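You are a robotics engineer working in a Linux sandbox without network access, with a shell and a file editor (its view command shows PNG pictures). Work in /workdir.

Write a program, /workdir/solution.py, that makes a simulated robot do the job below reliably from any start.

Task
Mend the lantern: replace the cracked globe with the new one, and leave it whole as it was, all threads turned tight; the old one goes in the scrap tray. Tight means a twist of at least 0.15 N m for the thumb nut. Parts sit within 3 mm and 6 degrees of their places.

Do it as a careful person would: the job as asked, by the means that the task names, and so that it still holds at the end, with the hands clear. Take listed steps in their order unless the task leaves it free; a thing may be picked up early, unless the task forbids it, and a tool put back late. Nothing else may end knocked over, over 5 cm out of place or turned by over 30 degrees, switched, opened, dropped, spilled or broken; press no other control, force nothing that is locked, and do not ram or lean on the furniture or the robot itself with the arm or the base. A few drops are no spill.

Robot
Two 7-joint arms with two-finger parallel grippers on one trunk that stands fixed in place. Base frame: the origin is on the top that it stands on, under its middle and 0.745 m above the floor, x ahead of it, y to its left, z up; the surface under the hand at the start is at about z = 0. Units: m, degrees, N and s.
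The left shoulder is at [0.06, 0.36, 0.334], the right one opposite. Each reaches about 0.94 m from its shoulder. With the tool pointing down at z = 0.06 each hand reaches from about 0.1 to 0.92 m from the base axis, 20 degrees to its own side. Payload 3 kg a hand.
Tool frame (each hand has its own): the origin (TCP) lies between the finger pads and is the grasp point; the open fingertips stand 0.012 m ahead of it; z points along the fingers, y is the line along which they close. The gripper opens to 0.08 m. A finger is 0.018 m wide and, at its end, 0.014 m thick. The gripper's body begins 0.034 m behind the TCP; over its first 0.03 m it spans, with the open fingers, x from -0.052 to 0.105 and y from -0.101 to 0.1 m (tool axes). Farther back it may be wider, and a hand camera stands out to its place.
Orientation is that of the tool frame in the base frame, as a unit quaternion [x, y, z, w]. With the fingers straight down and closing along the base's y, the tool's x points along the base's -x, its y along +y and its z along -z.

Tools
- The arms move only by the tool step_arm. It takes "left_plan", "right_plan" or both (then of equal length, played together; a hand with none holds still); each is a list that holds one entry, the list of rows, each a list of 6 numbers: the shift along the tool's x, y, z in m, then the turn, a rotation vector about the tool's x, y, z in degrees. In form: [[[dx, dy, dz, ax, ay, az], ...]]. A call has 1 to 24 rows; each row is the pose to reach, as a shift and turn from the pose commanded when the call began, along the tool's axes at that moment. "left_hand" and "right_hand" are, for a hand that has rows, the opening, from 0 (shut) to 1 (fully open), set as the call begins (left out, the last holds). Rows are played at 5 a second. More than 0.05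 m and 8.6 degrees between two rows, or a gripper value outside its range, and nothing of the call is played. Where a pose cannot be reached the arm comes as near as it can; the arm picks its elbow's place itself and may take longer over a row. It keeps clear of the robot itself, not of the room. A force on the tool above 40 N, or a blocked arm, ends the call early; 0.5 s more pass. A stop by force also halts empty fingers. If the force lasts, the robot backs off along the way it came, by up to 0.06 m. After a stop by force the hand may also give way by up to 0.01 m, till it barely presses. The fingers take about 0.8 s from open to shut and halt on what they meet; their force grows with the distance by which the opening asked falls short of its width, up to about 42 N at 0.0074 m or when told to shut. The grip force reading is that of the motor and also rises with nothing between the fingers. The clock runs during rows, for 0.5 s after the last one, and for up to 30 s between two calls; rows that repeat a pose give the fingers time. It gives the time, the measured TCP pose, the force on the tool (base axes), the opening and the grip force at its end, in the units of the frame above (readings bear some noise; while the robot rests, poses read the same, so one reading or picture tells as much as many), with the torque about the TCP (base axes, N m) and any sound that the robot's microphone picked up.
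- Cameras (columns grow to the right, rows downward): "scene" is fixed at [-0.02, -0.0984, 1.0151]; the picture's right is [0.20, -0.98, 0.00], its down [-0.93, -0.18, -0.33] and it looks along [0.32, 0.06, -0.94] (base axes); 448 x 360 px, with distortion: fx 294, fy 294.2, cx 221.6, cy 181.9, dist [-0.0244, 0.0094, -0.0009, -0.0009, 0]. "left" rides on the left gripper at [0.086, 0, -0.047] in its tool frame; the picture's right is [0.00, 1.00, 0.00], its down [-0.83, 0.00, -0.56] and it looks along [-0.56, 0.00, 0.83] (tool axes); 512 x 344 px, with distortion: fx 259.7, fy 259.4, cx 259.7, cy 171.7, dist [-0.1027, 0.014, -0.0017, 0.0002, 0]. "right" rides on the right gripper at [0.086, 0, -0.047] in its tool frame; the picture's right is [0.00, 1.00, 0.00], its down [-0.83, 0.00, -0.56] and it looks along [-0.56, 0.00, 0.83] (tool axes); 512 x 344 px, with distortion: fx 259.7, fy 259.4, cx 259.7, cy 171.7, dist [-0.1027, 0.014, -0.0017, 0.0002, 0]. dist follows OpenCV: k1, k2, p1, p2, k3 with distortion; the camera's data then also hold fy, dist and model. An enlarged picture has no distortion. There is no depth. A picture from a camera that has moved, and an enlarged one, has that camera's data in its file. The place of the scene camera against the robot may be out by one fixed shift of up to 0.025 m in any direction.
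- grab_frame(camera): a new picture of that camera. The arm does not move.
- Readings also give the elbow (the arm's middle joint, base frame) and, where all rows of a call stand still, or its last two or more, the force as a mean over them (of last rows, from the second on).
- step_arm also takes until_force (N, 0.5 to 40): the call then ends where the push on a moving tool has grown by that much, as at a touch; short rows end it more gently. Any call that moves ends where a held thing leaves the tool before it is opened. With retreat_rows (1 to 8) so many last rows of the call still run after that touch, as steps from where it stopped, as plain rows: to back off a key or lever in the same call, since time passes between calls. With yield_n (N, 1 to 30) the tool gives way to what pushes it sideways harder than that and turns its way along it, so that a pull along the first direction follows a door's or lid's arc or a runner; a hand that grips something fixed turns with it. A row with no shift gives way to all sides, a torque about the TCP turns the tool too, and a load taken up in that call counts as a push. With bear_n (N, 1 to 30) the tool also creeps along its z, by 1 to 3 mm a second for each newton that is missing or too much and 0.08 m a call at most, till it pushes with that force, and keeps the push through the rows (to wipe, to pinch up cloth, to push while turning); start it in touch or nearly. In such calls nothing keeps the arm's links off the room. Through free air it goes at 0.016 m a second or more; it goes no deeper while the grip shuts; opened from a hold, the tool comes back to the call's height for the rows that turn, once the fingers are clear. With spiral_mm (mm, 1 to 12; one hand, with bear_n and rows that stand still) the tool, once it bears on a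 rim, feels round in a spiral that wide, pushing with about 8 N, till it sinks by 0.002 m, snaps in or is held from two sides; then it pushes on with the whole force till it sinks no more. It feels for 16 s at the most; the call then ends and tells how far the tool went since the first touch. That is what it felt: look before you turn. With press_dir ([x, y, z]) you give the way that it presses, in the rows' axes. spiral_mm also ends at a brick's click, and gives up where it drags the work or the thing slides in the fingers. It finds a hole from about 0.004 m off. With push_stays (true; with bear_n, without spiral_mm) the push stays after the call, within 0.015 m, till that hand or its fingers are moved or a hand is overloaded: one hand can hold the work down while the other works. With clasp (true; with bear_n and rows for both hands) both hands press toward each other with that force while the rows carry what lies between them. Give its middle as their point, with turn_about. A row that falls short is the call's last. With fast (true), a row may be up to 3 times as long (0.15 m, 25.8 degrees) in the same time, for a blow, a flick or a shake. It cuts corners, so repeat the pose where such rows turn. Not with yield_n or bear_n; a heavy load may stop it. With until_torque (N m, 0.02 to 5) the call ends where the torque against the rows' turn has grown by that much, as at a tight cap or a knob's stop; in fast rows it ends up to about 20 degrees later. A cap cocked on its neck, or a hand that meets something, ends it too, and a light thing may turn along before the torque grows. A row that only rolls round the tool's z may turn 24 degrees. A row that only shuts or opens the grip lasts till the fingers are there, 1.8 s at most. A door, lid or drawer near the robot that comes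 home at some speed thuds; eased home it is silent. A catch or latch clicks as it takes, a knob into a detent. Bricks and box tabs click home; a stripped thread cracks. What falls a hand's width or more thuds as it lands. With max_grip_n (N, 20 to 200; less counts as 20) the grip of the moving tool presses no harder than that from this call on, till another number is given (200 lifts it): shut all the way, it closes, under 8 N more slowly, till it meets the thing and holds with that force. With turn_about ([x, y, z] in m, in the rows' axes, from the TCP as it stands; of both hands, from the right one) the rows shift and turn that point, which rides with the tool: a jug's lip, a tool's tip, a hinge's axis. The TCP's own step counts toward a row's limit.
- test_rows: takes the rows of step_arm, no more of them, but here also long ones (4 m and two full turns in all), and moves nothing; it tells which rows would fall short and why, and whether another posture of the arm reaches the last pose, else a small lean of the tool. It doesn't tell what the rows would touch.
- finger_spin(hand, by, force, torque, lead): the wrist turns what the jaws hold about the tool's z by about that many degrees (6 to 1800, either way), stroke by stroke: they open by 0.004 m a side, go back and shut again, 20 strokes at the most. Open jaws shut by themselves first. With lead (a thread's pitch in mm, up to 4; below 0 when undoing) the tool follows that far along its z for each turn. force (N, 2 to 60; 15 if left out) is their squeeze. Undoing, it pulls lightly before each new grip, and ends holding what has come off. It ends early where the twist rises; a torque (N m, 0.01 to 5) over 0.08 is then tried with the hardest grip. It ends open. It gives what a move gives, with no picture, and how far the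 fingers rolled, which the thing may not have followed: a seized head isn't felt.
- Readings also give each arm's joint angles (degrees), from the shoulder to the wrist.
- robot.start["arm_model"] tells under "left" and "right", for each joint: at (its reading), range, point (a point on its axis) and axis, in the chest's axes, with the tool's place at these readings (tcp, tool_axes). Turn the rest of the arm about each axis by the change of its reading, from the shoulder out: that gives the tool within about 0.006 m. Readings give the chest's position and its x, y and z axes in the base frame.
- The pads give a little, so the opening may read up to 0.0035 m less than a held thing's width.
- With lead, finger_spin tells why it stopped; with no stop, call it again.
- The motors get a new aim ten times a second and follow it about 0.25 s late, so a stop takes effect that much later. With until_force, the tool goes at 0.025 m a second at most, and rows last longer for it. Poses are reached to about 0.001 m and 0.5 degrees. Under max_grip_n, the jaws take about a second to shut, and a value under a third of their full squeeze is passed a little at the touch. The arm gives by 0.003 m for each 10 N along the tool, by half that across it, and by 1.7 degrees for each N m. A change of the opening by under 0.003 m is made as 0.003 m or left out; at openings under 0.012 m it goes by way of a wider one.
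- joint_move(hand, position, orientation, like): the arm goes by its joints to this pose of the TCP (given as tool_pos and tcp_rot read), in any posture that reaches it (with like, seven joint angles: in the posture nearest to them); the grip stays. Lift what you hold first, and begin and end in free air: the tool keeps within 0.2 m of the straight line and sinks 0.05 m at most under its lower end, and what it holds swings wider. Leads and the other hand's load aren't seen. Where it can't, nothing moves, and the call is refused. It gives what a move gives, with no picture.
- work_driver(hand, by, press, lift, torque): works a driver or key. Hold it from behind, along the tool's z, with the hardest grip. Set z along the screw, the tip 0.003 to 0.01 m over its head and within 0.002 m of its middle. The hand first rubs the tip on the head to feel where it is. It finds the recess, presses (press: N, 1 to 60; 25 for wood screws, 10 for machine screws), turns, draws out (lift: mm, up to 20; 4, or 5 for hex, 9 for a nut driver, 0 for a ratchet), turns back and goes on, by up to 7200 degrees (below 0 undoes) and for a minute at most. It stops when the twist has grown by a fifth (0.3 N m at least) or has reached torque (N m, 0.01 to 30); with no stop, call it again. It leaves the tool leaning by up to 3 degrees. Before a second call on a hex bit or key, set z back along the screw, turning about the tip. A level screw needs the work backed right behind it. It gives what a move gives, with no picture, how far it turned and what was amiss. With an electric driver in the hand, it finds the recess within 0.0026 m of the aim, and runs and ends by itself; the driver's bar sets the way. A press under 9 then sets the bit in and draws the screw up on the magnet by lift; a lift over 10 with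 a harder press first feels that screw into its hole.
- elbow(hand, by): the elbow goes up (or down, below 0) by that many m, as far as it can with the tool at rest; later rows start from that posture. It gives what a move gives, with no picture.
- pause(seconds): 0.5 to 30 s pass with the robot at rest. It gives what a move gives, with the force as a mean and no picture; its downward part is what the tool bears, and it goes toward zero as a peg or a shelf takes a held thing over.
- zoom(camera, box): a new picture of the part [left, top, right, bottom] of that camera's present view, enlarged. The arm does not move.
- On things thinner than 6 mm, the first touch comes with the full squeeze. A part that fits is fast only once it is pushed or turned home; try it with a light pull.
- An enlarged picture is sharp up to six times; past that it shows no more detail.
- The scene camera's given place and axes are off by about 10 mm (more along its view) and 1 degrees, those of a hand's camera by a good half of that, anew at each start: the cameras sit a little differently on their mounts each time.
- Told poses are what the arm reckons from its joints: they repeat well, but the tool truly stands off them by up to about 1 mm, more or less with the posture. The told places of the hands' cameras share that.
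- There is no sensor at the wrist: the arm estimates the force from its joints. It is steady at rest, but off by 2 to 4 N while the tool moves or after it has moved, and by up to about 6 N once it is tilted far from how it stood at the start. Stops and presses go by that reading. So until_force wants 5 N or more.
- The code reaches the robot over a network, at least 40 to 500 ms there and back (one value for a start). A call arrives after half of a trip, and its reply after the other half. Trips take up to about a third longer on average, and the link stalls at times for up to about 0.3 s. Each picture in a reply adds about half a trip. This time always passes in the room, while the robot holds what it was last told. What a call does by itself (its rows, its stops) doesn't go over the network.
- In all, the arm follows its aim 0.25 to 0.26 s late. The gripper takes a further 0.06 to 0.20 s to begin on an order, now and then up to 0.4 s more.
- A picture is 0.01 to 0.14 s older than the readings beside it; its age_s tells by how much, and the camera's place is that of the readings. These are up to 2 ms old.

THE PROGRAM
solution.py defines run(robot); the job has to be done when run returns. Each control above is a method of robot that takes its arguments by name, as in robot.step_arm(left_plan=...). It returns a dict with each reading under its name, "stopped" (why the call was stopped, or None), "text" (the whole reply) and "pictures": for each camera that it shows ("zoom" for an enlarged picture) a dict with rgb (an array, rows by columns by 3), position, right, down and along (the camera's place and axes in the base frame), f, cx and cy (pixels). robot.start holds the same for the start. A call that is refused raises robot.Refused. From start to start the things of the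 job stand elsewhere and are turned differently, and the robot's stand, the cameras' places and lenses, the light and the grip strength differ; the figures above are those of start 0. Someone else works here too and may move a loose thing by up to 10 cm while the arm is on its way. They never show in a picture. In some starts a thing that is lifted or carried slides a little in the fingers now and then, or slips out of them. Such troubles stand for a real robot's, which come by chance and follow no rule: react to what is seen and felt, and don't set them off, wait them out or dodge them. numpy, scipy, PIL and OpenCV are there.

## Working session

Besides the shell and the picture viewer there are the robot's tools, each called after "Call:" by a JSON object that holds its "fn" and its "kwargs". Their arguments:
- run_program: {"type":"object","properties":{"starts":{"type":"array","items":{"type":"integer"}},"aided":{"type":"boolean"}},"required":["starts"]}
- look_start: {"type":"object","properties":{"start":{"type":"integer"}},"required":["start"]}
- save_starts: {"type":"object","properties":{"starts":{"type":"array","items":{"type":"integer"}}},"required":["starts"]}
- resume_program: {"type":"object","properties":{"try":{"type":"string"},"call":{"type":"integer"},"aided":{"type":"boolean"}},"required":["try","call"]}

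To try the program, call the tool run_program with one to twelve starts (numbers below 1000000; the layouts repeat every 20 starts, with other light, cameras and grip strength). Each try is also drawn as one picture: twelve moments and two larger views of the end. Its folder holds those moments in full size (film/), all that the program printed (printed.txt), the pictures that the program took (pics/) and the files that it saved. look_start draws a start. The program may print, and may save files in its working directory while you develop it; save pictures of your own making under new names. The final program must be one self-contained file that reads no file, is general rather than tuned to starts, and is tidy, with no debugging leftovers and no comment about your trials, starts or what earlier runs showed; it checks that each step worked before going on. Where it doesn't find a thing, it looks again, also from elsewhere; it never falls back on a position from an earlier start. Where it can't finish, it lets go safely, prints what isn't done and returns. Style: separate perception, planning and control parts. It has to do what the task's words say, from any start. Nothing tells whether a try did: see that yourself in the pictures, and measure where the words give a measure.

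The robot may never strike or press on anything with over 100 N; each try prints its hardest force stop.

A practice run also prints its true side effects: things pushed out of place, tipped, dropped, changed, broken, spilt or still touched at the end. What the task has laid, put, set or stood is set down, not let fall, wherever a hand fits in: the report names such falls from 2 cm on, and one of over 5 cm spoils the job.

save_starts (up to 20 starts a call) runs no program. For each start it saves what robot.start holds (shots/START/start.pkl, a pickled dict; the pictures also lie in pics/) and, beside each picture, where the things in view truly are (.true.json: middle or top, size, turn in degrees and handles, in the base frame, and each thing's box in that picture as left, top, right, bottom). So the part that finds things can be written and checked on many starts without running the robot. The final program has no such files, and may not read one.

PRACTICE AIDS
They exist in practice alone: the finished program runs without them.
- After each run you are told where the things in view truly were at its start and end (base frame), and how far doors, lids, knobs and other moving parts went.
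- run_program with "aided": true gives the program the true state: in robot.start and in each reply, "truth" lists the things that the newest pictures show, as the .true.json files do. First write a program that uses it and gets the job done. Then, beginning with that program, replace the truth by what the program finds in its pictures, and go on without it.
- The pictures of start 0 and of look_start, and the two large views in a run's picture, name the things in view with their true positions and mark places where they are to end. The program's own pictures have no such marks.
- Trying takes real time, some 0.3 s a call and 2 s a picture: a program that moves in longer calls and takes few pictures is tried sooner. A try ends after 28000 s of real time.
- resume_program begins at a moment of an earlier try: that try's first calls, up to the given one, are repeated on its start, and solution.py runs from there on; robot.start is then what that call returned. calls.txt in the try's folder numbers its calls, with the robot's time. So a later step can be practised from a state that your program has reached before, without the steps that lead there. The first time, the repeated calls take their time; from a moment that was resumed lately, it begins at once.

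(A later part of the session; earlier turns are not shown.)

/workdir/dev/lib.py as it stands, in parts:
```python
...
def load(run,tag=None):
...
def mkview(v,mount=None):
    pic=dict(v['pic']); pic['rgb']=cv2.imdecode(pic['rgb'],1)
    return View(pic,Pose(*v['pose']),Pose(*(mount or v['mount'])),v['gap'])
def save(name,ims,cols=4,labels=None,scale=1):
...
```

View /workdir/runs/017_start110/film.png

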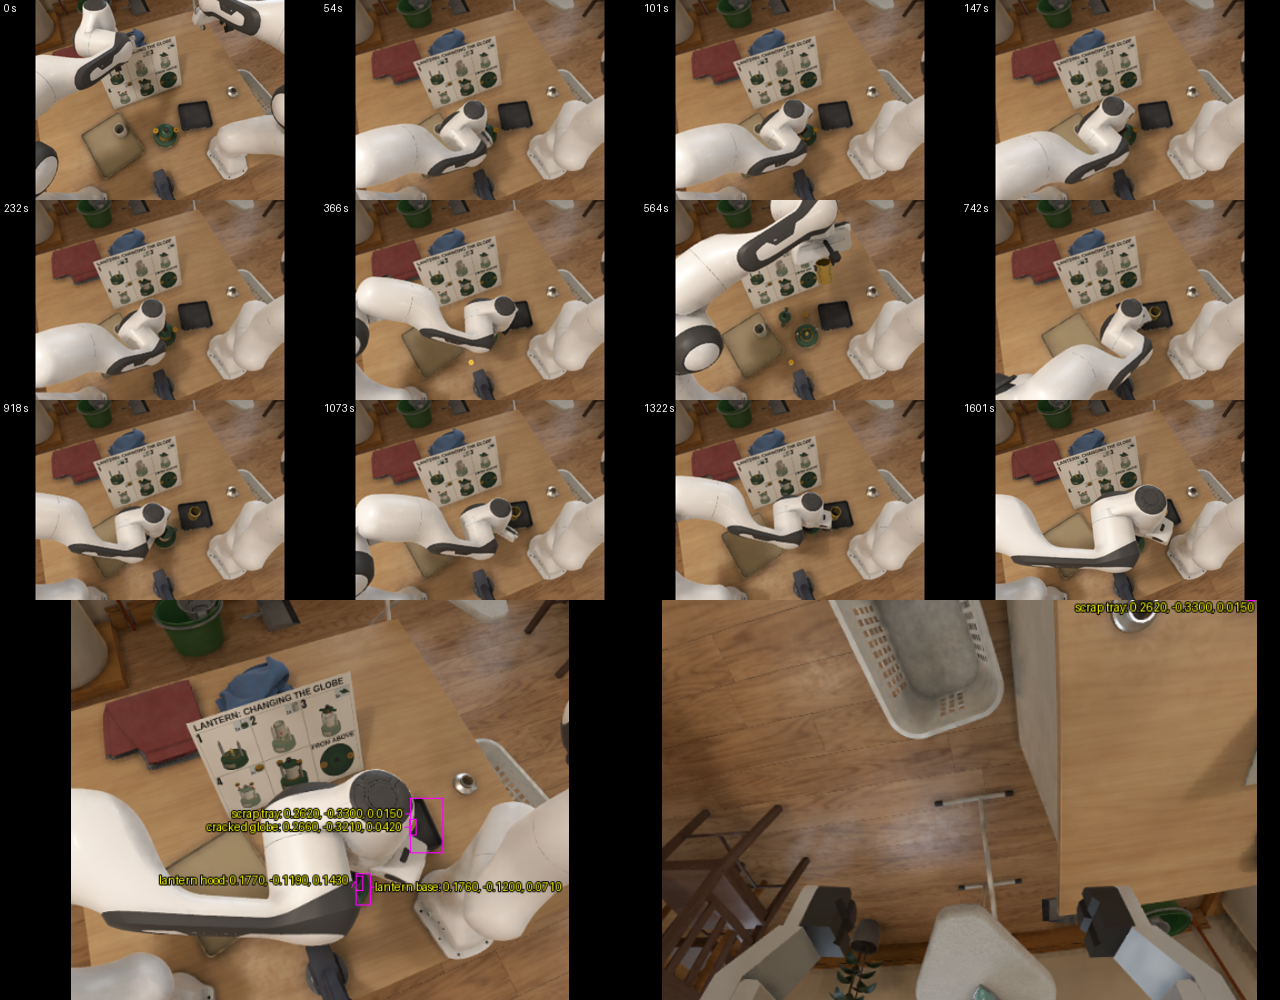

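```bash
cd /workdir && awk '/STEP 7/,0' runs/017_start110/log.txt | cut -c1-170 | sed -n '24,200p'
```

```text
nut 0 0.96 [ 0.2264 -0.0531  0.1517] rise 5.52 5.53 tool [0.3 0.1 5.4] yaw -47 [ 1.5 -0.8  0.2] 830.9
nut 0 0.96 [ 0.227  -0.0527  0.1516] rise 5.4 5.31 tool [-0.   0.4  5.9] yaw -47 [ 0.7 -0.2  0.8] 836.9
nut 0 0.93 [ 0.2267 -0.0524  0.151 ] rise 4.85 4.97 tool [0.4 0.6 5.2] yaw -47 [-0.1 -1.   0.4] 842.5
nut 0 0.97 [ 0.2273 -0.0519  0.1509] rise 4.79 4.73 tool [0.4 0.9 5.5] yaw -47 [ 0.7 -0.8  0.5] 847.7
nut 0 0.96 [ 0.2276 -0.0506  0.1505] rise 4.34 4.42 tool [0.4 0.6 5.1] yaw -47 [-0.6 -1.   1.2] 854.5
nut 0 0.96 [ 0.2278 -0.0496  0.1503] rise 4.13 4.15 tool [0.2 0.4 5.3] yaw -48 [ 1.1 -1.5 -0.7] 862.4
nut 0 0.96 [ 0.2279 -0.0491  0.15  ] rise 3.85 3.87 tool [0.  0.4 5.1] yaw -49 [1.2 0.8 1.3] 867.7
  #139 [874] lantern sup 0.84 [221.6 -96.4  -0.2] yaw 82.9 tilt 0.1 
nut 0 0.96 [ 0.228  -0.0487  0.15  ] rise 3.84 3.69 tool [0.2 0.7 5.5] yaw -51 [1.  0.  0.3] 879.7
nut 0 0.94 [ 0.2278 -0.0482  0.1497] rise 3.54 3.47 tool [0.7 0.1 5.4] yaw -52 [ 1.1  0.5 -0.1] 884.5
nut 0 0.95 [ 0.2285 -0.0473  0.1497] rise 3.49 3.32 tool [0.  1.3 5.4] yaw -53 [0.4 0.  0.2] 889.3
nut 0 0.97 [ 0.2292 -0.0463  0.1491] rise 2.92 3.02 tool [0.7 1.5 6.4] yaw -53 [ 1.4 -0.2  0.5] 895.4
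nut 0 0.93 [ 0.2285 -0.0456  0.1488] rise 2.64 2.73 tool [ 1.2 -0.1  5.4] yaw -54 [ 0.7 -0.8  1. ] 901.5
nut 0 0.95 [ 0.2284 -0.0446  0.1486] rise 2.41 2.46 tool [0.9 0.5 5.9] yaw -55 [ 2.5 -0.6  1.5] 907.7
nut 0 0.95 [ 0.2287 -0.0446  0.1483] rise 2.18 2.21 tool [0.8 0.4 5.2] yaw -56 [ 0.4 -0.6  1. ] 914.2
nut 0 0.96 [ 0.2292 -0.0434  0.1485] rise 2.3 2.1 tool [-0.3  1.2  5.3] yaw -57 [ 0.7 -1.   0.1] 920.5
nut 0 0.95 [ 0.2293 -0.0425  0.1478] rise 1.66 1.8 tool [0.7 0.5 6. ] yaw -58 [ 1.2 -0.1  0.8] 928.0
  #149 [936] lantern sup 0.85 [221.4 -89.2  -0.3] yaw 80.9 tilt 0.1 
nut 0 0.94 [ 0.2299 -0.0419  0.1477] rise 1.58 1.58 tool [-0.4  0.6  4.5] yaw -61 [ 1.3 -0.2  0.7] 941.2
nut 0 0.94 [ 0.2307 -0.041   0.1474] rise 1.27 1.33 tool [-0.1  1.1  5.7] yaw -61 [ 1.3 -0.1  0.1] 948.5
nut 0 0.93 [ 0.2318 -0.0402  0.1474] rise 1.25 1.17 tool [0.5 1.  5.6] yaw -62 [1.7 0.4 0.3] 955.0
nut 0 0.95 [ 0.232  -0.0393  0.1471] rise 0.93 0.95 tool [0.7 0.3 5.5] yaw -63 [ 1.5  0.1 -0.1] 961.1
nut 0 0.92 [ 0.2323 -0.0386  0.1469] rise 0.72 0.74 tool [0.7 0.5 5.4] yaw -63 [ 2.2 -0.3  0.4] 966.0
nut 0 0.95 [ 0.2324 -0.0376  0.1467] rise 0.56 0.55 tool [0.3 1.2 5.4] yaw -64 [ 1.8 -0.5 -0.1] 972.1
nut 0 0.91 [ 0.2329 -0.0369  0.1464] rise 0.28 0.33 tool [0.5 0.2 6. ] yaw -65 [ 1.5 -0.8  1.2] 978.2
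nut 0 0.93 [ 0.2335 -0.0364  0.1464] rise 0.27 0.23 tool [-0.   0.   5.1] yaw -65 [ 1.1 -0.5  1.3] 982.2
STEP 8 screw on the second nut 982.2 real 1434
   truth lan base [0.223, -0.084, 0.071] -102.0 t0 | newglobe [0.223, -0.084, 0.09] 67.0 t0 | lan hood [0.224, -0.084, 0.143] -102.0 t0 | thub nut [0.233, -0.037, 0.139] 
  #158 [987] thumb nut sup 0.89 [ 334.2 -143.7   13.7] yaw 0.2 tilt 0.0 
   test [   0.3342   -0.1437    0.0147 -210.        0.    ] every row is in reach
  #159 [996] thumb nut sup 0.88 [ 335.1 -144.1   14.2] yaw 0.2 tilt 0.1 
pull thumb nut [ 0.3  0.  -0.6] 0.0235
pull thumb nut [ 0.9 -0.5 -0.4] 0.0235
  #160 [1009] lantern sup 0.68 [223.1 -83.6  -0.2] yaw 78.5 tilt 0.1 
   test [   0.2135   -0.1306    0.1528 -101.5467    0.    ] every row is in reach
  #161 [1019] held thumb nut sup 0.97 [ 212.9 -131.8  166.9] yaw 108.7 tilt 0.9 in hand [-1.   0.1  2. ] pitch 0.2 gap 0.0235
  #161 [1019] lantern sup 0.72 [222.1 -83.7  -0.1] yaw 78.4 tilt 0.1 
  #162 [1021] held thumb nut sup 0.98 [ 212.8 -130.2  168.3] yaw 108.7 tilt 0.2 in hand [-0.7  0.1  1.8] pitch 0.1 gap 0.0235
  #162 [1021] lantern sup 0.73 [222.6 -83.3   0.2] yaw 78.5 tilt 0.1 
  ~[1031.6] l [ 0.2133 -0.1306  0.1536] yaw -102 err [-0.3 -0.6  4.6] F [1.8, 0.8, 0.7] Tz 0.33 gap 0.0235 q7 -4.6 stopped in row 2 (left hand): the force on the tool cha
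  #163 [1032] held thumb nut sup 0.82 [ 212.8 -132.8  151.1] yaw 108.7 tilt 0.9 in hand [-2.2 -0.1  2.5] pitch 0.8 gap 0.0235
down thumb nut True -1.1 [1.8 0.8 0.7]
  #164 [1035] thumb nut sup 0.88 [ 213.7 -131.2  152.6] yaw 78.5 tilt 0.1 
  #165 [1038] lantern sup 0.75 [223.6 -84.3  -0.1] yaw 78.4 tilt 0.1 
   test [  0.2139  -0.1313   0.1529 -53.5928   0.    ] every row is in reach
nut 1 0.94 [ 0.2136 -0.1309  0.1523] rise 6.22 6.08 tool [ 1.2 -0.4  4.6] yaw -54 [1.  0.  0.2] 1043.2
nut 1 0.95 [ 0.2135 -0.1309  0.1519] rise 5.81 5.81 tool [ 0.2 -0.3  5.5] yaw -54 [ 2.4  0.5 -0.2] 1049.7
nut 1 0.94 [ 0.2128 -0.1311  0.1518] rise 5.71 5.6 tool [-0.3 -0.7  6.3] yaw -54 [ 1.  -0.8 -0.4] 1055.1
nut 1 0.95 [ 0.2123 -0.1312  0.1514] rise 5.27 5.31 tool [-0.2 -0.6  5.6] yaw -54 [ 1.2 -0.2 -0.5] 1061.6
nut 1 0.94 [ 0.2119 -0.1318  0.1513] rise 5.2 5.1 tool [-0.1 -0.   5.9] yaw -54 [0.8 0.6 0.1] 1067.2
nut 1 0.9 [ 0.2122 -0.132   0.1512] rise 5.13 4.94 tool [0.2 0.  5.5] yaw -54 [ 0.8 -0.8 -0.8] 1072.9
nut 1 0.94 [ 0.2121 -0.1321  0.1509] rise 4.8 4.71 tool [-0.3 -0.4  5.6] yaw -54 [ 1.6  0.4 -0.8] 1078.2
nut 1 0.94 [ 0.2115 -0.1323  0.1503] rise 4.21 4.37 tool [-0.1 -0.4  5.4] yaw -54 [ 1.1 -0.7  0.4] 1083.3
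nut 1 0.94 [ 0.2117 -0.1324  0.1501] rise 3.96 4.05 tool [-0.1 -0.2  4.8] yaw -54 [1.7 1.2 0. ] 1088.7
  #175 [1095] lantern sup 0.85 [222.1 -86.   -0.5] yaw 77.2 tilt 0.1 
nut 1 0.94 [ 0.211  -0.1327  0.15  ] rise 3.89 3.82 tool [ 0.4 -0.1  4.7] yaw -57 [ 0.9 -0.3  0.3] 1100.6
nut 1 0.94 [ 0.211  -0.1328  0.1497] rise 3.66 3.6 tool [-0.1  0.4  5.9] yaw -57 [ 2.2 -0.5  0.1] 1107.2
nut 1 0.93 [ 0.2097 -0.1333  0.1494] rise 3.32 3.34 tool [-0.1 -1.3  5. ] yaw -58 [ 0.5 -0.1 -0.6] 1112.0
nut 1 0.93 [ 0.2094 -0.1334  0.1493] rise 3.17 3.12 tool [ 0.3 -0.1  6.3] yaw -59 [ 0.7 -0.1  0.1] 1118.2
nut 1 0.95 [ 0.2093 -0.1337  0.1493] rise 3.16 2.97 tool [-0.3 -0.5  5.7] yaw -60 [0.5 0.6 0.4] 1124.7
nut 1 0.95 [ 0.209  -0.134   0.1486] rise 2.51 2.65 tool [-0.4 -0.8  5.2] yaw -60 [ 0.8  0.  -0.9] 1129.4
nut 1 0.94 [ 0.2087 -0.1339  0.1484] rise 2.3 2.38 tool [0.1 0.1 4.9] yaw -61 [ 2.3 -0.3 -0.6] 1135.8
nut 1 0.94 [ 0.2083 -0.134   0.1481] rise 1.99 2.09 tool [-0.3 -0.   5.4] yaw -62 [ 0.3  0.  -0.3] 1140.8
nut 1 0.92 [ 0.2079 -0.1346  0.1479] rise 1.79 1.84 tool [-0.7 -0.5  5.8] yaw -63 [ 1.3 -0.6 -1. ] 1145.6
  #185 [1153] lantern sup 0.84 [221.6 -88.8  -0.3] yaw 75.2 tilt 0.1 
nut 1 0.92 [ 0.2083 -0.1351  0.1477] rise 1.63 1.62 tool [-0.5 -0.5  4.7] yaw -66 [1.5 1.3 0.2] 1158.3
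nut 1 0.95 [ 0.2085 -0.1356  0.1475] rise 1.36 1.39 tool [-0.3 -0.2  5.7] yaw -67 [ 1.3  0.9 -0.1] 1164.5
nut 1 0.94 [ 0.2081 -0.1359  0.1473] rise 1.23 1.2 tool [-0.2 -0.7  5.7] yaw -68 [ 0.9  1.4 -1.1] 1169.3
nut 1 0.95 [ 0.2078 -0.1363  0.1473] rise 1.18 1.06 tool [ 0.2 -0.3  5.3] yaw -68 [ 1.5 -0.1 -0.3] 1174.1
nut 1 0.92 [ 0.2086 -0.1366  0.1471] rise 1.01 0.91 tool [-0.8  0.6  5.6] yaw -69 [ 0.5 -0.2  0.2] 1178.9
nut 1 0.97 [ 0.2081 -0.1376  0.1467] rise 0.63 0.68 tool [-0.7 -0.4  5.7] yaw -69 [ 2.9 -1.  -0.7] 1185.0
nut 1 0.93 [ 0.2079 -0.1381  0.1466] rise 0.48 0.48 tool [-0.  -0.8  5.4] yaw -70 [ 2.3 -0.7 -0.6] 1192.5
nut 1 0.97 [ 0.208  -0.1387  0.1466] rise 0.46 0.35 tool [-0.3 -0.1  5.5] yaw -71 [ 1.6  0.2 -2. ] 1197.3
nut 1 0.94 [ 0.2071 -0.1372  0.1464] rise 0.32 0.24 tool [ 1.3 -0.6  5.8] yaw -71 [ 2.5  1.1 -0.5] 1202.7
  #195 [1209] lantern sup 0.43 [233.3 -88.8   0.6] yaw 59.6 tilt 0.1 
TROUBLE the lantern is not where it just was 1209.2
   truth lan base [0.237, -0.093, 0.071] -127.0 t0 | newglobe [0.237, -0.093, 0.09] 42.0 t0 | lan hood [0.238, -0.093, 0.143] -127.0 t0 | thub nut [0.265, -0.054, 0.139] 
  #196 [1215] lantern sup 0.46 [229.2 -88.1  -0.8] yaw 65.4 tilt 0.1 
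  #197 [1220] lantern? sup 0.90 [236.6 -92.2   0.1] yaw 54.0 tilt 0.1 
  #198 [1224] lantern sup 0.75 [236.7 -92.5  -0.3] yaw 54.0 tilt 0.0 
   test [  0.2085  -0.1314   0.1469 -77.9741   0.    ] every row is in reach
nut 1 0.89 [ 0.2085 -0.1308  0.1463] rise 0.18 0.19 tool [0.3 0.  5. ] yaw -92 [1.4 0.8 0.1] 1229.1
STEP 9 tighten the second nut 1229.1 real 1812
   truth lan base [0.237, -0.093, 0.071] -127.0 t0 | newglobe [0.237, -0.093, 0.09] 42.0 t0 | lan hood [0.238, -0.093, 0.143] -127.0 t0 | thub nut [0.265, -0.054, 0.139] 
  #200 [1232] lantern sup 0.73 [236.8 -92.8  -0.1] yaw 54.0 tilt 0.0 
   test [  0.2086  -0.1316   0.1471 -77.996    0.    ] every row is in reach
nut 1 0.9 [ 0.2083 -0.1309  0.1463] rise 0.17 0.18 tool [ 0.7 -0.4  4.9] yaw -111 [ 0.2  0.3 -1.3] 1237.9
  ~[1244.5] l [ 0.2087 -0.1293  0.1521] yaw -141 err [1.2 2.  0.3] F [1.9, 2.0, 0.5] Tz 0.17 gap 0.0235 q7 -24.1 stopped in row 8 (left hand): the torque grew by the amou
  #202 [1249] lantern sup 0.51 [249.4 -94.    0.3] yaw 38.8 tilt 0.3 
TROUBLE the lantern is not where it just was 1248.6
   truth lan base [0.248, -0.094, 0.071] -140.0 t0 | newglobe [0.249, -0.094, 0.09] 26.0 t0 | lan hood [0.249, -0.095, 0.143] -140.0 t0 | thub nut [0.285, -0.063, 0.139] 
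  #203 [1255] lantern sup 0.49 [250.8 -96.6  -0.4] yaw 45.1 tilt 0.1 
  #204 [1259] lantern? sup 0.88 [247.9 -93.7  -0. ] yaw 41.1 tilt 0.1 
  #205 [1263] lantern sup 0.79 [247.9 -94.2  -0.3] yaw 41.3 tilt 0.0 
   test [  0.2119  -0.1259   0.1469 -90.6819   0.    ] every row is in reach
nut 1 0.87 [ 0.212  -0.1255  0.1462] rise 0.15 0.15 tool [ 0.5 -0.3  5.2] yaw -124 [ 0.2  0.7 -0.5] 1268.6
  #207 [1277] lantern sup 0.89 [ 271.9 -105.5    0.2] yaw 13.4 tilt 0.1 
tighten turned 27.9 twist 0.23 spring -0.2 rise 6.335450282644445e-05
   truth lan base [0.271, -0.106, 0.071] -167.0 t0 | thub nut [0.318, -0.096, 0.139] 108.0 t0 | thub nut [0.224, -0.117, 0.139] 46.0 t0
nut 1 0.95 [ 0.2247 -0.1168  0.1463] rise 0.16 0.1 tool [-0.7  0.1  5.2] yaw -152 [ 2.4  0.8 -0.6] 1280.9
  #209 [1289] lantern sup 0.86 [ 285.6 -127.6   -0. ] yaw -14.8 tilt 0.1 
tighten turned 28.2 twist 0.22 spring -0.34 rise 1.4066704754461655e-05
   truth lan base [0.285, -0.128, 0.071] 164.0 t0 | thub nut [0.331, -0.141, 0.139] 79.0 t0 | thub nut [0.239, -0.115, 0.139] 18.0 t0
nut 1 0.88 [ 0.239  -0.1151  0.1462] rise 0.12 0.05 tool [-0.3 -0.4  4.8] yaw -180 [ 1.7  0.3 -0.2] 1293.1
  ~[1296.4] l [ 0.2399 -0.1147  0.1517] yaw -210 err [ 0.5  0.8 -0.3] F [2.4, 1.2, -0.6] Tz 0.02 gap 0.0235 q7 -78.6 stopped in row 5 (left hand): the torque grew by the 
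  #211 [1301] lantern sup 0.64 [ 285.8 -129.1    0.2] yaw -15.4 tilt 0.3 
tighten turned 0.7 twist -0.03 spring 0.0 rise 4.955842455360435e-05
   truth lan base [0.285, -0.129, 0.071] 163.0 t0 | thub nut [0.331, -0.143, 0.139] 78.0 t0 | thub nut [0.239, -0.115, 0.139] 16.0 t0
nut 1 0.92 [ 0.2396 -0.1149  0.1462] rise 0.11 0.07 tool [ 0.5 -1.8  5.5] yaw -180 [ 1.6  1.2 -0.9] 1304.6
  ~[1308.6] l [ 0.2429 -0.1146  0.1514] yaw -210 err [ 3.4  0.4 -0.3] F [3.4, 0.9, -0.4] Tz 0.1 gap 0.0235 q7 -87.7 stopped in row 6 (left hand): the torque grew by the a
  #213 [1313] lantern sup 0.85 [ 286.3 -135.1    0.2] yaw -24.6 tilt 0.1 
tighten turned 9.2 twist 0.0 spring 0.0 rise 4.6042307675732965e-05
   truth lan base [0.286, -0.135, 0.071] 154.0 t0 | thub nut [0.329, -0.156, 0.139] 70.0 t0 | thub nut [0.243, -0.115, 0.139] 8.0 t0
nut 1 0.95 [ 0.2429 -0.1149  0.1462] rise 0.12 0.07 tool [ 0.3 -0.6  6. ] yaw -190 [ 1.2 -0.7  0.2] 1316.8
  ~[1321.7] l [ 0.2444 -0.1153  0.151 ] yaw -220 err [ 1.9  0.  -1.1] F [1.0, 0.2, -0.9] Tz -0.05 gap 0.0235 q7 -105.6 stopped in row 10 (left hand): the torque grew by t
  #215 [1326] lantern sup 0.84 [ 277.7 -149.9    0.1] yaw -45.5 tilt 0.0 
tighten turned 21.0 twist -0.09 spring 0.0 rise 1.7377453216450554e-05
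   truth lan base [0.277, -0.15, 0.071] 133.0 t0 | thub nut [0.31, -0.185, 0.139] 49.0 t0 | thub nut [0.244, -0.115, 0.139] -13.0 t0
nut 1 0.95 [ 0.2441 -0.1154  0.1462] rise 0.09 0.04 tool [-0.2 -0.1  5.3] yaw -211 [2.4 0.2 0.8] 1330.1
  #217 [1338] lantern sup 0.66 [ 266.2 -169.9   -0.5] yaw -72.9 tilt 0.2 
tighten turned 27.4 twist 0.3 spring -0.0 rise 0.0
   truth lan base [0.266, -0.17, 0.071] 106.0 t0 | thub nut [0.279, -0.216, 0.139] 22.0 t0 | thub nut [0.252, -0.124, 0.139] -41.0 t0
nut 1 0.88 [ 0.2523 -0.124   0.1461] rise -0.03 -0.01 tool [0.1 0.  4.3] yaw -238 [ 2.6 -0.7 -0.2] 1342.3
  ~[1345.6] l [ 0.2526 -0.1239  0.1514] yaw -268 err [ 0.1 -0.1 -0. ] F [1.6, -0.3, -1.2] Tz -0.07 gap 0.0235 q7 -133.3 stopped in row 5 (left hand): the torque grew by t
  #219 [1350] lantern sup 0.56 [ 265.5 -170.5   -0.4] yaw -73.0 tilt 0.2 
tighten turned 0.1 twist 0.02 spring 0.0 rise 0.0
   truth lan base [0.265, -0.171, 0.071] 105.0 t0 | thub nut [0.277, -0.217, 0.139] 20.0 t0 | thub nut [0.252, -0.124, 0.139] -43.0 t0
nut 1 0.85 [ 0.2525 -0.1244  0.1461] rise -0.03 -0.01 tool [ 0.4 -1.   5. ] yaw -238 [ 1.6  1.3 -0.6] 1353.5
  #221 [1363] lantern sup 0.58 [ 245.  -180.9   -0.6] yaw -100.9 tilt 0.2 
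tighten turned 27.9 twist 0.15 spring -0.0 rise 0.0
   truth lan base [0.244, -0.181, 0.071] 78.0 t0 | thub nut [0.234, -0.228, 0.139] -7.0 t0 | thub nut [0.254, -0.134, 0.139] -70.0 t0
nut 1 0.85 [ 0.2539 -0.1342  0.1461] rise 0.05 0.02 tool [ 0.7 -0.1  4.9] yaw -266 [ 1.2  0.8 -1.2] 1366.7
  ~[1370.0] l [ 0.254  -0.1353  0.152 ] yaw -296 err [ 0.3 -0.7 -0.1] F [1.8, -1.8, -0.8] Tz -0.07 gap 0.0235 q7 -161.3 stopped in row 5 (left hand): the torque grew by t
  #223 [1374] lantern sup 0.79 [ 242.4 -181.7    0.1] yaw -103.4 tilt 0.0 
tighten turned 2.5 twist -0.08 spring 0.0 rise 1.2034376478296231e-05
   truth lan base [0.242, -0.182, 0.071] 76.0 t0 | thub nut [0.23, -0.228, 0.139] -9.0 t0 | thub nut [0.254, -0.135, 0.139] -72.0 t0
nut 1 0.86 [ 0.2537 -0.1354  0.1462] rise 0.12 0.05 tool [ 0.5 -0.4  5.4] yaw -268 [ 1.6 -0.2  0.1] 1378.2
  ~[1382.2] l [ 0.2528 -0.1371  0.1517] yaw -298 err [-0.6 -2.2  0.2] F [1.0, -2.1, 0.6] Tz 0.14 gap 0.0235 q7 -186.8 stopped in row 11 (left hand): the torque grew by th
  #225 [1386] lantern sup 0.78 [ 219.8 -183.3   -0.1] yaw -128.7 tilt 0.0 
tighten turned 25.3 twist 0.09 spring -0.09 rise 0.0
   truth lan base [0.219, -0.183, 0.071] 50.0 t0 | thub nut [0.188, -0.22, 0.139] -35.0 t0 | thub nut [0.25, -0.146, 0.139] -98.0 t0
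nut 1 0.86 [ 0.2498 -0.146   0.1463] rise 0.24 0.09 tool [-0.2 -0.2  4.9] yaw -294 [ 1.3 -0.3  0.8] 1390.3
  ~[1392.3] l [ 0.2493 -0.1462  0.1512] yaw -324 err [-0.3 -0.2  0. ] F [0.4, 0.6, 0.1] Tz 0.05 gap 0.0235 q7 -185.8 stopped in row 5 (left hand): the torque grew by the 
  #227 [1397] lantern sup 0.53 [ 217.  -183.4    1.3] yaw -129.9 tilt 0.1 
TROUBLE the lantern is not where it just was 1396.6
   truth lan base [0.218, -0.182, 0.071] 49.0 t0 | newglobe [0.218, -0.182, 0.09] -143.0 t0 | lan hood [0.217, -0.182, 0.143] 49.0 t0 | thub nut [0.187, -0.219, 0.139] -3
  #228 [1403] lantern sup 0.68 [ 218.4 -182.4   -0.1] yaw -129.8 tilt 0.0 
   test [  0.2491  -0.1455   0.147  -81.7811   0.    ] every row is in reach
nut 1 0.96 [ 0.2499 -0.1457  0.1464] rise 0.28 0.15 tool [-0.4  1.3  5.1] yaw -115 [ 3.3 -0.3 -1. ] 1409.3
  ~[1412.7] l [ 0.2494 -0.1455  0.1514] yaw -145 err [-0.4 -0.3  0.1] F [1.6, -1.1, -0.6] Tz 0.19 gap 0.0235 q7 -26.3 stopped in row 5 (left hand): the torque grew by the
  #230 [1417] lantern sup 0.81 [ 217.2 -182.3   -0.1] yaw -130.9 tilt 0.1 
tighten turned 1.2 twist -0.06 spring 0.0 rise 0.00014800643601644236
   truth lan base [0.217, -0.182, 0.071] 48.0 t0 | thub nut [0.185, -0.218, 0.139] -37.0 t0 | thub nut [0.249, -0.146, 0.139] -100.0 t0
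nut 1 0.97 [ 0.2493 -0.1461  0.146 ] rise -0.05 0.08 tool [-0.1  0.7  5.8] yaw -116 [ 2.8 -0.1 -0.8] 1421.2
  ~[1423.5] l [ 0.2487 -0.1469  0.1521] yaw -146 err [ 0.  -1.1  0.4] F [1.2, 2.3, 0.5] Tz 0.14 gap 0.0235 q7 -28.5 stopped in row 5 (left hand): the torque grew by the a
  #232 [1428] lantern sup 0.71 [ 215.7 -181.6    0. ] yaw -132.7 tilt 0.1 
tighten turned 1.8 twist -0.05 spring 0.0 rise 7.1991064981611e-05
   truth lan base [0.215, -0.182, 0.071] 46.0 t0 | thub nut [0.182, -0.217, 0.139] -38.0 t0 | thub nut [0.248, -0.147, 0.139] -102.0 t0
nut 1 0.97 [ 0.249  -0.1471  0.1461] rise -0.02 0.04 tool [-0.4  0.8  5.3] yaw -118 [1.4 0.7 0.3] 1431.8
  ~[1436.8] l [ 0.2473 -0.1492  0.1519] yaw -148 err [-1.5 -2.2  0.2] F [0.9, -1.2, -0.6] Tz 0.19 gap 0.0235 q7 -41.7 stopped in row 8 (left hand): the torque grew by the
  #234 [1441] lantern sup 0.53 [ 203.8 -178.2   -0.3] yaw -147.5 tilt 0.1 
TROUBLE the lantern is not where it just was 1440.7
   truth lan base [0.204, -0.178, 0.071] 32.0 t0 | newglobe [0.203, -0.178, 0.09] -161.0 t0 | lan hood [0.203, -0.177, 0.143] 33.0 t0 | thub nut [0.163, -0.204, 0.139] -5
  #235 [1447] lantern sup 0.42 [ 204.4 -180.7    0.8] yaw -143.2 tilt 0.1 
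  #236 [1451] lantern? sup 0.81 [ 203.6 -178.     0.2] yaw -146.7 tilt 0.1 
  #237 [1454] lantern sup 0.70 [ 203.6 -177.7    0. ] yaw -146.6 tilt 0.1 
   test [  0.2437  -0.1513   0.147  -98.5711   0.    ] every row is in reach
nut 1 0.93 [ 0.2446 -0.1519  0.1463] rise 0.19 0.07 tool [-0.1  1.9  5.6] yaw -132 [ 2.1  0.5 -1.1] 1459.9
  ~[1463.4] l [ 0.245  -0.1522  0.152 ] yaw -162 err [ 0.1  0.2 -0. ] F [2.3, 0.3, 0.1] Tz -0.02 gap 0.0235 q7 -41.3 stopped in row 4 (left hand): the torque grew by the 
  #239 [1468] lantern sup 0.83 [ 204.3 -177.7    0.1] yaw -147.2 tilt 0.1 
tighten turned 0.7 twist -0.09 spring 0.0 rise 6.463696142831975e-05
   truth lan base [0.204, -0.178, 0.071] 32.0 t0 | thub nut [0.163, -0.203, 0.139] -53.0 t0 | thub nut [0.245, -0.152, 0.139] -116.0 t0
nut 1 0.91 [ 0.245  -0.1524  0.1464] rise 0.26 0.13 tool [0.2 0.6 5.3] yaw -132 [2.7 0.5 0.3] 1471.5
  #241 [1479] lantern sup 0.73 [ 185.2 -161.9    0.2] yaw -174.7 tilt 0.1 
tighten turned 27.5 twist 0.08 spring 0.0 rise 5.079261733370915e-05
   truth lan base [0.185, -0.162, 0.071] 4.0 t0 | thub nut [0.137, -0.165, 0.139] -80.0 t0 | thub nut [0.233, -0.158, 0.139] -144.0 t0
nut 1 0.91 [ 0.2331 -0.158   0.1463] rise 0.26 0.12 tool [0.8 0.7 5.5] yaw -160 [ 1.8  0.1 -0.5] 1482.9
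```

```bash
cd /workdir && for s in 109 107; do echo "=== $s"; awk '/STEP 2/,0' runs/017_start$s/log.txt | grep -v '^nut \|truth\|^pull' | cut -c1-200 | tail -n +8 | head -64; done
```

```text
=== 109
   test [  0.3688  -0.0491   0.153  -90.9897   0.    ] every row is in reach
  #82 [392] thumb nut sup 0.84 [368.7 -48.8 152.3] yaw 89.0 tilt 0.0 
   test [  0.366   0.128   0.015 -90.      0.   ] every row is in reach
  #83 [404] held thumb nut sup 0.97 [365.4 128.1 198.4] yaw 89.9 tilt 0.3 in hand [-0.  -0.4  0.9] pitch 0.2 gap 0.0239
spot [0.366 0.128] -90.0 1.0
  ~[417.0] l [0.3675 0.1279 0.0147] yaw -90 err [ 0.5 -0.5  4.8] F [-0.4, -0.9, 1.0] Tz 0.14 gap 0.0239 q7 -39.3 stopped in row 19 (left hand): the force on the tool changed by as much as was asked; t
  #84 [417] held thumb nut sup 0.97 [367.  128.4  14. ] yaw 89.8 tilt 0.5 in hand [ 0.5 -0.5  0.7] pitch 0.1 gap 0.0239
down thumb nut True 0.0 [-0.4 -0.9  1. ]
  #85 [419] thumb nut sup 0.80 [367.1 128.   14.1] yaw 89.8 tilt 0.0 
STEP 3 take off the hood 421.1 real 686
  #86 [424] lantern sup 0.76 [368.7  -1.1   0.1] yaw 88.7 tilt 0.2 
   test [   0.3687   -0.0011    0.1601 -181.2986    0.    ] every row is in reach
  #87 [432] hood sup 0.81 [368.5  -0.4 163.1] yaw 89.0 tilt 0.1 
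   test [   0.174   -0.032    0.038 -120.       0.   ] every row is in reach
  #88 [444] held hood sup 0.88 [174.1 -31.3 203.7] yaw 149.6 tilt 0.5 in hand [ 0.3 -0.5 -2.9] pitch -0.3 gap 0.0211
spot [ 0.174 -0.032] -120.0 None
  ~[456.3] l [ 0.1741 -0.0326  0.0379] yaw -120 err [0.3 0.3 4.8] F [-1.6, -1.2, 1.4] Tz 0.08 gap 0.0211 q7 -13.7 stopped in row 17 (left hand): the force on the tool changed by as much as was asked; 
  #89 [456] held hood sup 0.80 [173.9 -32.   40.9] yaw 149.6 tilt 0.1 in hand [ 0.4 -0.5 -3. ] pitch -0.3 gap 0.0211
down hood True -0.1 [-1.6 -1.2  1.4]
  #90 [460] hood sup 0.86 [173.7 -32.4  41. ] yaw 149.6 tilt 0.1 
STEP 4 put the cracked globe in the scrap tray 461.6 real 737
  #91 [464] lantern sup 0.84 [369.6  -0.7  -0.1] yaw 88.9 tilt 0.1 
   test [  0.3696  -0.0007   0.1159 -91.0585   0.    ] every row is in reach
  #92 [470] cracked globe sup 0.84 [368.3  -0.2 127.3] yaw 88.9 tilt 0.1 
   test [   0.3052   -0.2573    0.068  -120.        0.    ] every row is in reach
  #93 [483] held cracked globe sup 0.84 [ 304.  -257.9  236.5] yaw 60.1 tilt 0.4 in hand [ -0.5  -0.5 -10.3] pitch -0.2 gap 0.056
spot [ 0.3052 -0.2573] -120.0 0.9250972867012024
  ~[495.9] l [ 0.3055 -0.2572  0.0683] yaw -120 err [-0.2 -0.1  4.6] F [-1.4, -0.6, 0.9] Tz 0.1 gap 0.056 q7 -32.3 stopped in row 22 (left hand): the force on the tool changed by as much as was asked;
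  #94 [496] held cracked globe sup 0.93 [ 305.4 -256.3   79.6] yaw 59.8 tilt 0.9 in hand [  0.6  -0.5 -11.3] pitch 0.4 gap 0.056
down cracked globe True 0.6 [-1.4 -0.6  0.9]
  #95 [498] cracked globe sup 0.90 [ 304.8 -257.6   79.4] yaw 59.8 tilt 0.1 
STEP 5 put in the new globe 499.7 real 787
  #97 [514] new globe? sup 0.89 [256.4 249.1  80. ] yaw -0.0 tilt 0.2 
calibrate 0.88 [ 0.      0.001   0.0046  0.0355 -0.1684 -0.0676] [0.2554 0.252  0.0772] 2.7631354222512834 0.00012016365823575907
  ~[519.3] r [0.2369 0.2885 0.2016] yaw 120 err [ 8.2 -9.6 -0.4] F [0.0, -0.3, -2.1] Tz 0.13 gap 0.0799 q7 -7.1 right hand out of reach, approached as far as the arm can {'right hand out of reach, app
TROUBLE the right arm was stopped: right hand out of reach, approached as far as the arm can 519.3
  #99 [522] new globe? sup 0.86 [255.5 252.5  76.5] yaw 0.0 tilt 0.1 
calibrate 0.88 [ 0.0002  0.0008  0.0042  0.0476 -0.1204 -0.0879] [0.2554 0.2519 0.0772] -0.16262151006452477 0.00011447782867823353
  ~[527.3] r [0.2363 0.2889 0.2019] yaw 120 err [ 7.5 -9.3 -0.1] F [0.7, 1.0, -0.9] Tz 0.02 gap 0.0799 q7 -6.9 right hand out of reach, approached as far as the arm can {'right hand out of reach, appr
TROUBLE the right arm was stopped: right hand out of reach, approached as far as the arm can 527.3
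  #101 [531] new globe? sup 0.86 [255.6 251.9  76.9] yaw -0.0 tilt 0.1 
calibrate 0.86 [ 0.0003  0.0012  0.0044  0.079  -0.1439 -0.0729] [0.2554 0.2521 0.0772] 1.7157150322739851 0.00010521432402504422
  ~[535.3] r [0.2369 0.2894 0.2021] yaw 120 err [ 7.6 -8.6  0.1] F [-0.6, 0.1, -2.0] Tz -0.01 gap 0.0799 q7 -7.7 right hand out of reach, approached as far as the arm can {'right hand out of reach, ap
TROUBLE the right arm was stopped: right hand out of reach, approached as far as the arm can 535.3
  #103 [539] new globe? sup 0.88 [255.4 252.2  76.9] yaw -0.0 tilt 0.2 
calibrate 0.84 [ 0.0001  0.001   0.0043  0.055  -0.1753 -0.1228] [0.2558 0.2521 0.0772] -0.061414844301763874 0.00010670764955824493
  ~[543.4] r [0.2366 0.2895 0.2014] yaw 120 err [ 7.4 -8.9 -0.6] F [-0.9, -0.7, -1.0] Tz 0.08 gap 0.0799 q7 -7.0 right hand out of reach, approached as far as the arm can {'right hand out of reach, ap
TROUBLE the right arm was stopped: right hand out of reach, approached as far as the arm can 543.4
  #105 [547] new globe? sup 0.90 [255.7 252.4  77.1] yaw -0.0 tilt 0.1 
calibrate 0.85 [ 0.0005  0.0013  0.0044  0.1416 -0.1175 -0.0756] [0.2552 0.252  0.0772] 0.7293362395400242 0.00011231448062999321
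  ~[551.4] r [0.2366 0.2893 0.2021] yaw 120 err [ 7.4 -8.7  0.1] F [0.1, -0.6, -1.6] Tz 0.01 gap 0.0799 q7 -7.5 right hand out of reach, approached as far as the arm can {'right hand out of reach, app
TROUBLE the right arm was stopped: right hand out of reach, approached as far as the arm can 551.4
  ~[553.8] r [0.2366 0.2893 0.2033] yaw 109 err [   0.     0.  -146.7] F [0.2, -0.7, -1.7] Tz 0.01 gap 0.0799 q7 -7.4 right hand out of reach, approached as far as the arm can {'right hand out of reac
TROUBLE the right arm was stopped: right hand out of reach, approached as far as the arm can 553.8
  ~[556.2] r [0.2365 0.2894 0.2042] yaw 109 err [  -0.1    0.1 -145.8] F [0.3, -0.3, -1.7] Tz -0.01 gap 0.0799 q7 -7.5 right hand out of reach, approached as far as the arm can {'right hand out of rea
TROUBLE the right arm was stopped: right hand out of reach, approached as far as the arm can 556.2
=== 107
   test [   0.199     0.0254    0.1529 -121.1533    0.    ] every row is in reach
  #83 [430] thumb nut sup 0.78 [198.9  25.6 152. ] yaw 58.8 tilt 0.1 
   test [   0.318   -0.016    0.015 -210.       0.   ] every row is in reach
  #84 [443] held thumb nut sup 0.99 [318.  -15.8 200.4] yaw -29.5 tilt 0.4 in hand [0.2 0.  0.8] pitch 0.4 gap 0.0241
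spot [ 0.318 -0.016] -210.0 1.0
  ~[456.8] l [ 0.319  -0.0168  0.0148] yaw -210 err [ 0.7 -0.5  5. ] F [-0.2, 2.4, 2.3] Tz 0.21 gap 0.0241 q7 -155.2 stopped in row 19 (left hand): the force on the tool changed by as much as was aske
  #85 [457] held thumb nut sup 1.00 [319.3 -17.   14.1] yaw -30.1 tilt 0.2 in hand [0.3 0.  0.7] pitch 0.6 gap 0.0241
down thumb nut True 0.1 [-0.2  2.4  2.3]
  #86 [459] thumb nut sup 0.75 [318.6 -17.   14.1] yaw -30.1 tilt 0.0 
STEP 3 take off the hood 461.4 real 720
  #87 [463] lantern sup 0.79 [224.   66.7   0.1] yaw 58.8 tilt 0.1 
   test [  0.224    0.0667   0.1601 -31.1624   0.    ] every row is in reach
  #88 [471] hood sup 0.82 [224.8  66.1 163.2] yaw 58.7 tilt 0.1 
   test [   0.414   -0.24     0.038 -120.       0.   ] every row is in reach
  #89 [484] held hood sup 0.86 [ 413.3 -239.7  202.6] yaw -29.8 tilt 0.3 in hand [ 0.3  0.1 -2.6] pitch 0.1 gap 0.021
spot [ 0.414 -0.24 ] -120.0 None
  ~[498.3] l [ 0.4132 -0.2403  0.0382] yaw -120 err [-0.7 -0.3  4.8] F [-0.9, 0.8, 2.5] Tz 0.1 gap 0.021 q7 -41.7 stopped in row 22 (left hand): the force on the tool changed by as much as was asked; 
  #90 [498] held hood sup 0.83 [ 413.5 -240.    40.8] yaw -29.8 tilt 0.3 in hand [ 0.4  0.1 -2.6] pitch 0.2 gap 0.021
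down hood True -0.2 [-0.9  0.8  2.5]
  #91 [502] hood sup 0.86 [ 413.6 -240.    40.9] yaw -29.7 tilt 0.1 
STEP 4 put the cracked globe in the scrap tray 503.9 real 780
  #92 [507] lantern sup 0.89 [223.4  66.1  -0. ] yaw 58.8 tilt 0.1 
   test [   0.2234    0.0661    0.116  -121.2141    0.    ] every row is in reach
  #93 [513] cracked globe sup 0.89 [224.8  65.7 127.1] yaw 58.8 tilt 0.2 
   test [   0.2528   -0.1596    0.068  -120.        0.    ] every row is in reach
  #94 [528] held cracked globe sup 0.76 [ 251.2 -161.8  237.2] yaw 59.8 tilt 1.1 in hand [ -2.4  -0.  -10. ] pitch -1.1 gap 0.056
spot [ 0.2528 -0.1596] -120.0 0.8050680160522461
   test [   0.2599   -0.1628    0.068  -120.        0.    ] every row is in reach
  #98 [542] held cracked globe sup 0.77 [ 260.5 -164.7  238.2] yaw 59.9 tilt 0.3 in hand [-3.1  0.1 -9.4] pitch -1.4 gap 0.056
spot [ 0.2599 -0.1628] -120.0 0.22310227155685425
   test [   0.2602   -0.1628    0.068  -120.        0.    ] every row is in reach
  #102 [557] held cracked globe sup 0.87 [ 260.2 -161.4  239. ] yaw 59.9 tilt 1.2 in hand [ -1.    0.  -11.2] pitch -0.2 gap 0.056
spot [ 0.2602 -0.1628] -120.0 0.5650660991668701
TROUBLE the scrap tray was not found 566.9
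   test [   0.2604   -0.1624    0.068  -120.        0.    ] every row is in reach
  #106 [573] held cracked globe sup 0.63 [ 259.5 -165.   234.8] yaw 59.8 tilt 1.6 in hand [-4.   0.1 -8.6] pitch -1.8 gap 0.056
spot [ 0.2604 -0.1624] -120.0 0.010442724451422691
   test [   0.2607   -0.162     0.068  -120.        0.    ] every row is in reach
  #110 [588] held cracked globe sup 0.67 [ 258.5 -162.3  239.1] yaw 59.7 tilt 0.6 in hand [-3.7  0.1 -8.9] pitch -1.7 gap 0.056
spot [ 0.2607 -0.162 ] -120.0 0.001736742677167058
   test [   0.2599   -0.1617    0.068  -120.        0.    ] every row is in reach
  #114 [604] held cracked globe sup 0.73 [ 259.5 -161.2  238.8] yaw 59.9 tilt 0.6 in hand [-2.8  0.1 -9.7] pitch -1.2 gap 0.056
spot [ 0.2599 -0.1617] -120.0 0.44899141788482666
TROUBLE the scrap tray was not found 613.3
   test [   0.2607   -0.1614    0.068  -120.        0.    ] every row is in reach
  #118 [620] held cracked globe sup 0.84 [ 261.2 -161.5  239.5] yaw 60.0 tilt 0.6 in hand [ -2.    0.  -10.4] pitch -0.7 gap 0.056
spot [ 0.2607 -0.1614] -120.0 0.05043771117925644
   test [   0.2608   -0.1619    0.068  -120.        0.    ] every row is in reach
  #122 [636] held cracked globe sup 0.89 [ 261.8 -161.4  238.6] yaw 60.2 tilt 0.9 in hand [ -0.7   0.1 -11.5] pitch 0.0 gap 0.056
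spot [ 0.2608 -0.1619] -120.0 0.2798140048980713
   test [   0.2602   -0.1627    0.068  -120.        0.    ] every row is in reach
  #126 [651] held cracked globe sup 0.91 [ 259.5 -163.   237.5] yaw 59.9 tilt 0.2 in hand [ -0.8   0.1 -11.5] pitch 0.0 gap 0.056
spot [ 0.2602 -0.1627] -120.0 0.0005815925542265177
TROUBLE the scrap tray was not found 660.4
   test [   0.2602   -0.1614    0.068  -120.        0.    ] every row is in reach
  #130 [667] held cracked globe sup 0.74 [ 259.3 -163.9  235.8] yaw 60.0 tilt 1.3 in hand [-3.   0.  -9.6] pitch -1.2 gap 0.056
spot [ 0.2602 -0.1614] -120.0 0.34029915928840637
   test [   0.2601   -0.1632    0.068  -120.        0.    ] every row is in reach
  #134 [683] held cracked globe sup 0.81 [ 261.3 -162.4  238. ] yaw 60.0 tilt 0.5 in hand [ -2.1   0.  -10.3] pitch -0.7 gap 0.056
spot [ 0.2601 -0.1632] -120.0 0.05380650609731674
   test [   0.2602   -0.1624    0.068  -120.        0.    ] every row is in reach
  #138 [698] held cracked globe sup 0.74 [ 259.6 -163.6  236.6] yaw 60.2 tilt 0.7 in hand [-3.3  0.1 -9.4] pitch -1.3 gap 0.056
spot [ 0.2602 -0.1624] -120.0 0.14494583010673523
TROUBLE the scrap tray was not found 707.9
```

```bash
cd /workdir && cat > dev/t8.py <<'E'
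from dev.lib import *
ims=[];lab=[]
for run,ns in (('017_start107',(94,98,106,110,126,127)),('017_start110',(93,97,102,195,202,125))):
    vs={v['n']:v for v in load(run)}
    for n in ns: ims.append(mkview(vs[n]).rgb); lab.append(f"{run[-3:]} {n} {vs[n]['tag']}")
save('my/a.png',ims,3,lab,0.9)
E
python3 -m dev.t8; grep -h "row.*reach\|stopped" runs/017_start109/log.txt | tail -3 | cut -c1-700; grep "254.4" runs/017_start110/log.txt
```

```text
TROUBLE the right arm was stopped: right hand out of reach, approached as far as the arm can 551.4
TROUBLE the right arm was stopped: right hand out of reach, approached as far as the arm can 553.8
TROUBLE the right arm was stopped: right hand out of reach, approached as far as the arm can 556.2
  ~[254.4] l [0.1257 0.0171 0.0164] yaw -60 err [0.  0.5 5.8] F [0.3, 0.4, 0.4] Tz 0.25 gap 0.0238 q7 63.9 left hand out of reach, approached as far as the arm can {'left hand out of reach, approached as far as the arm can': "row 21 (row 21: the arm would meet the robot's body; short by 0.003 m and 0.0 degrees)"}
```

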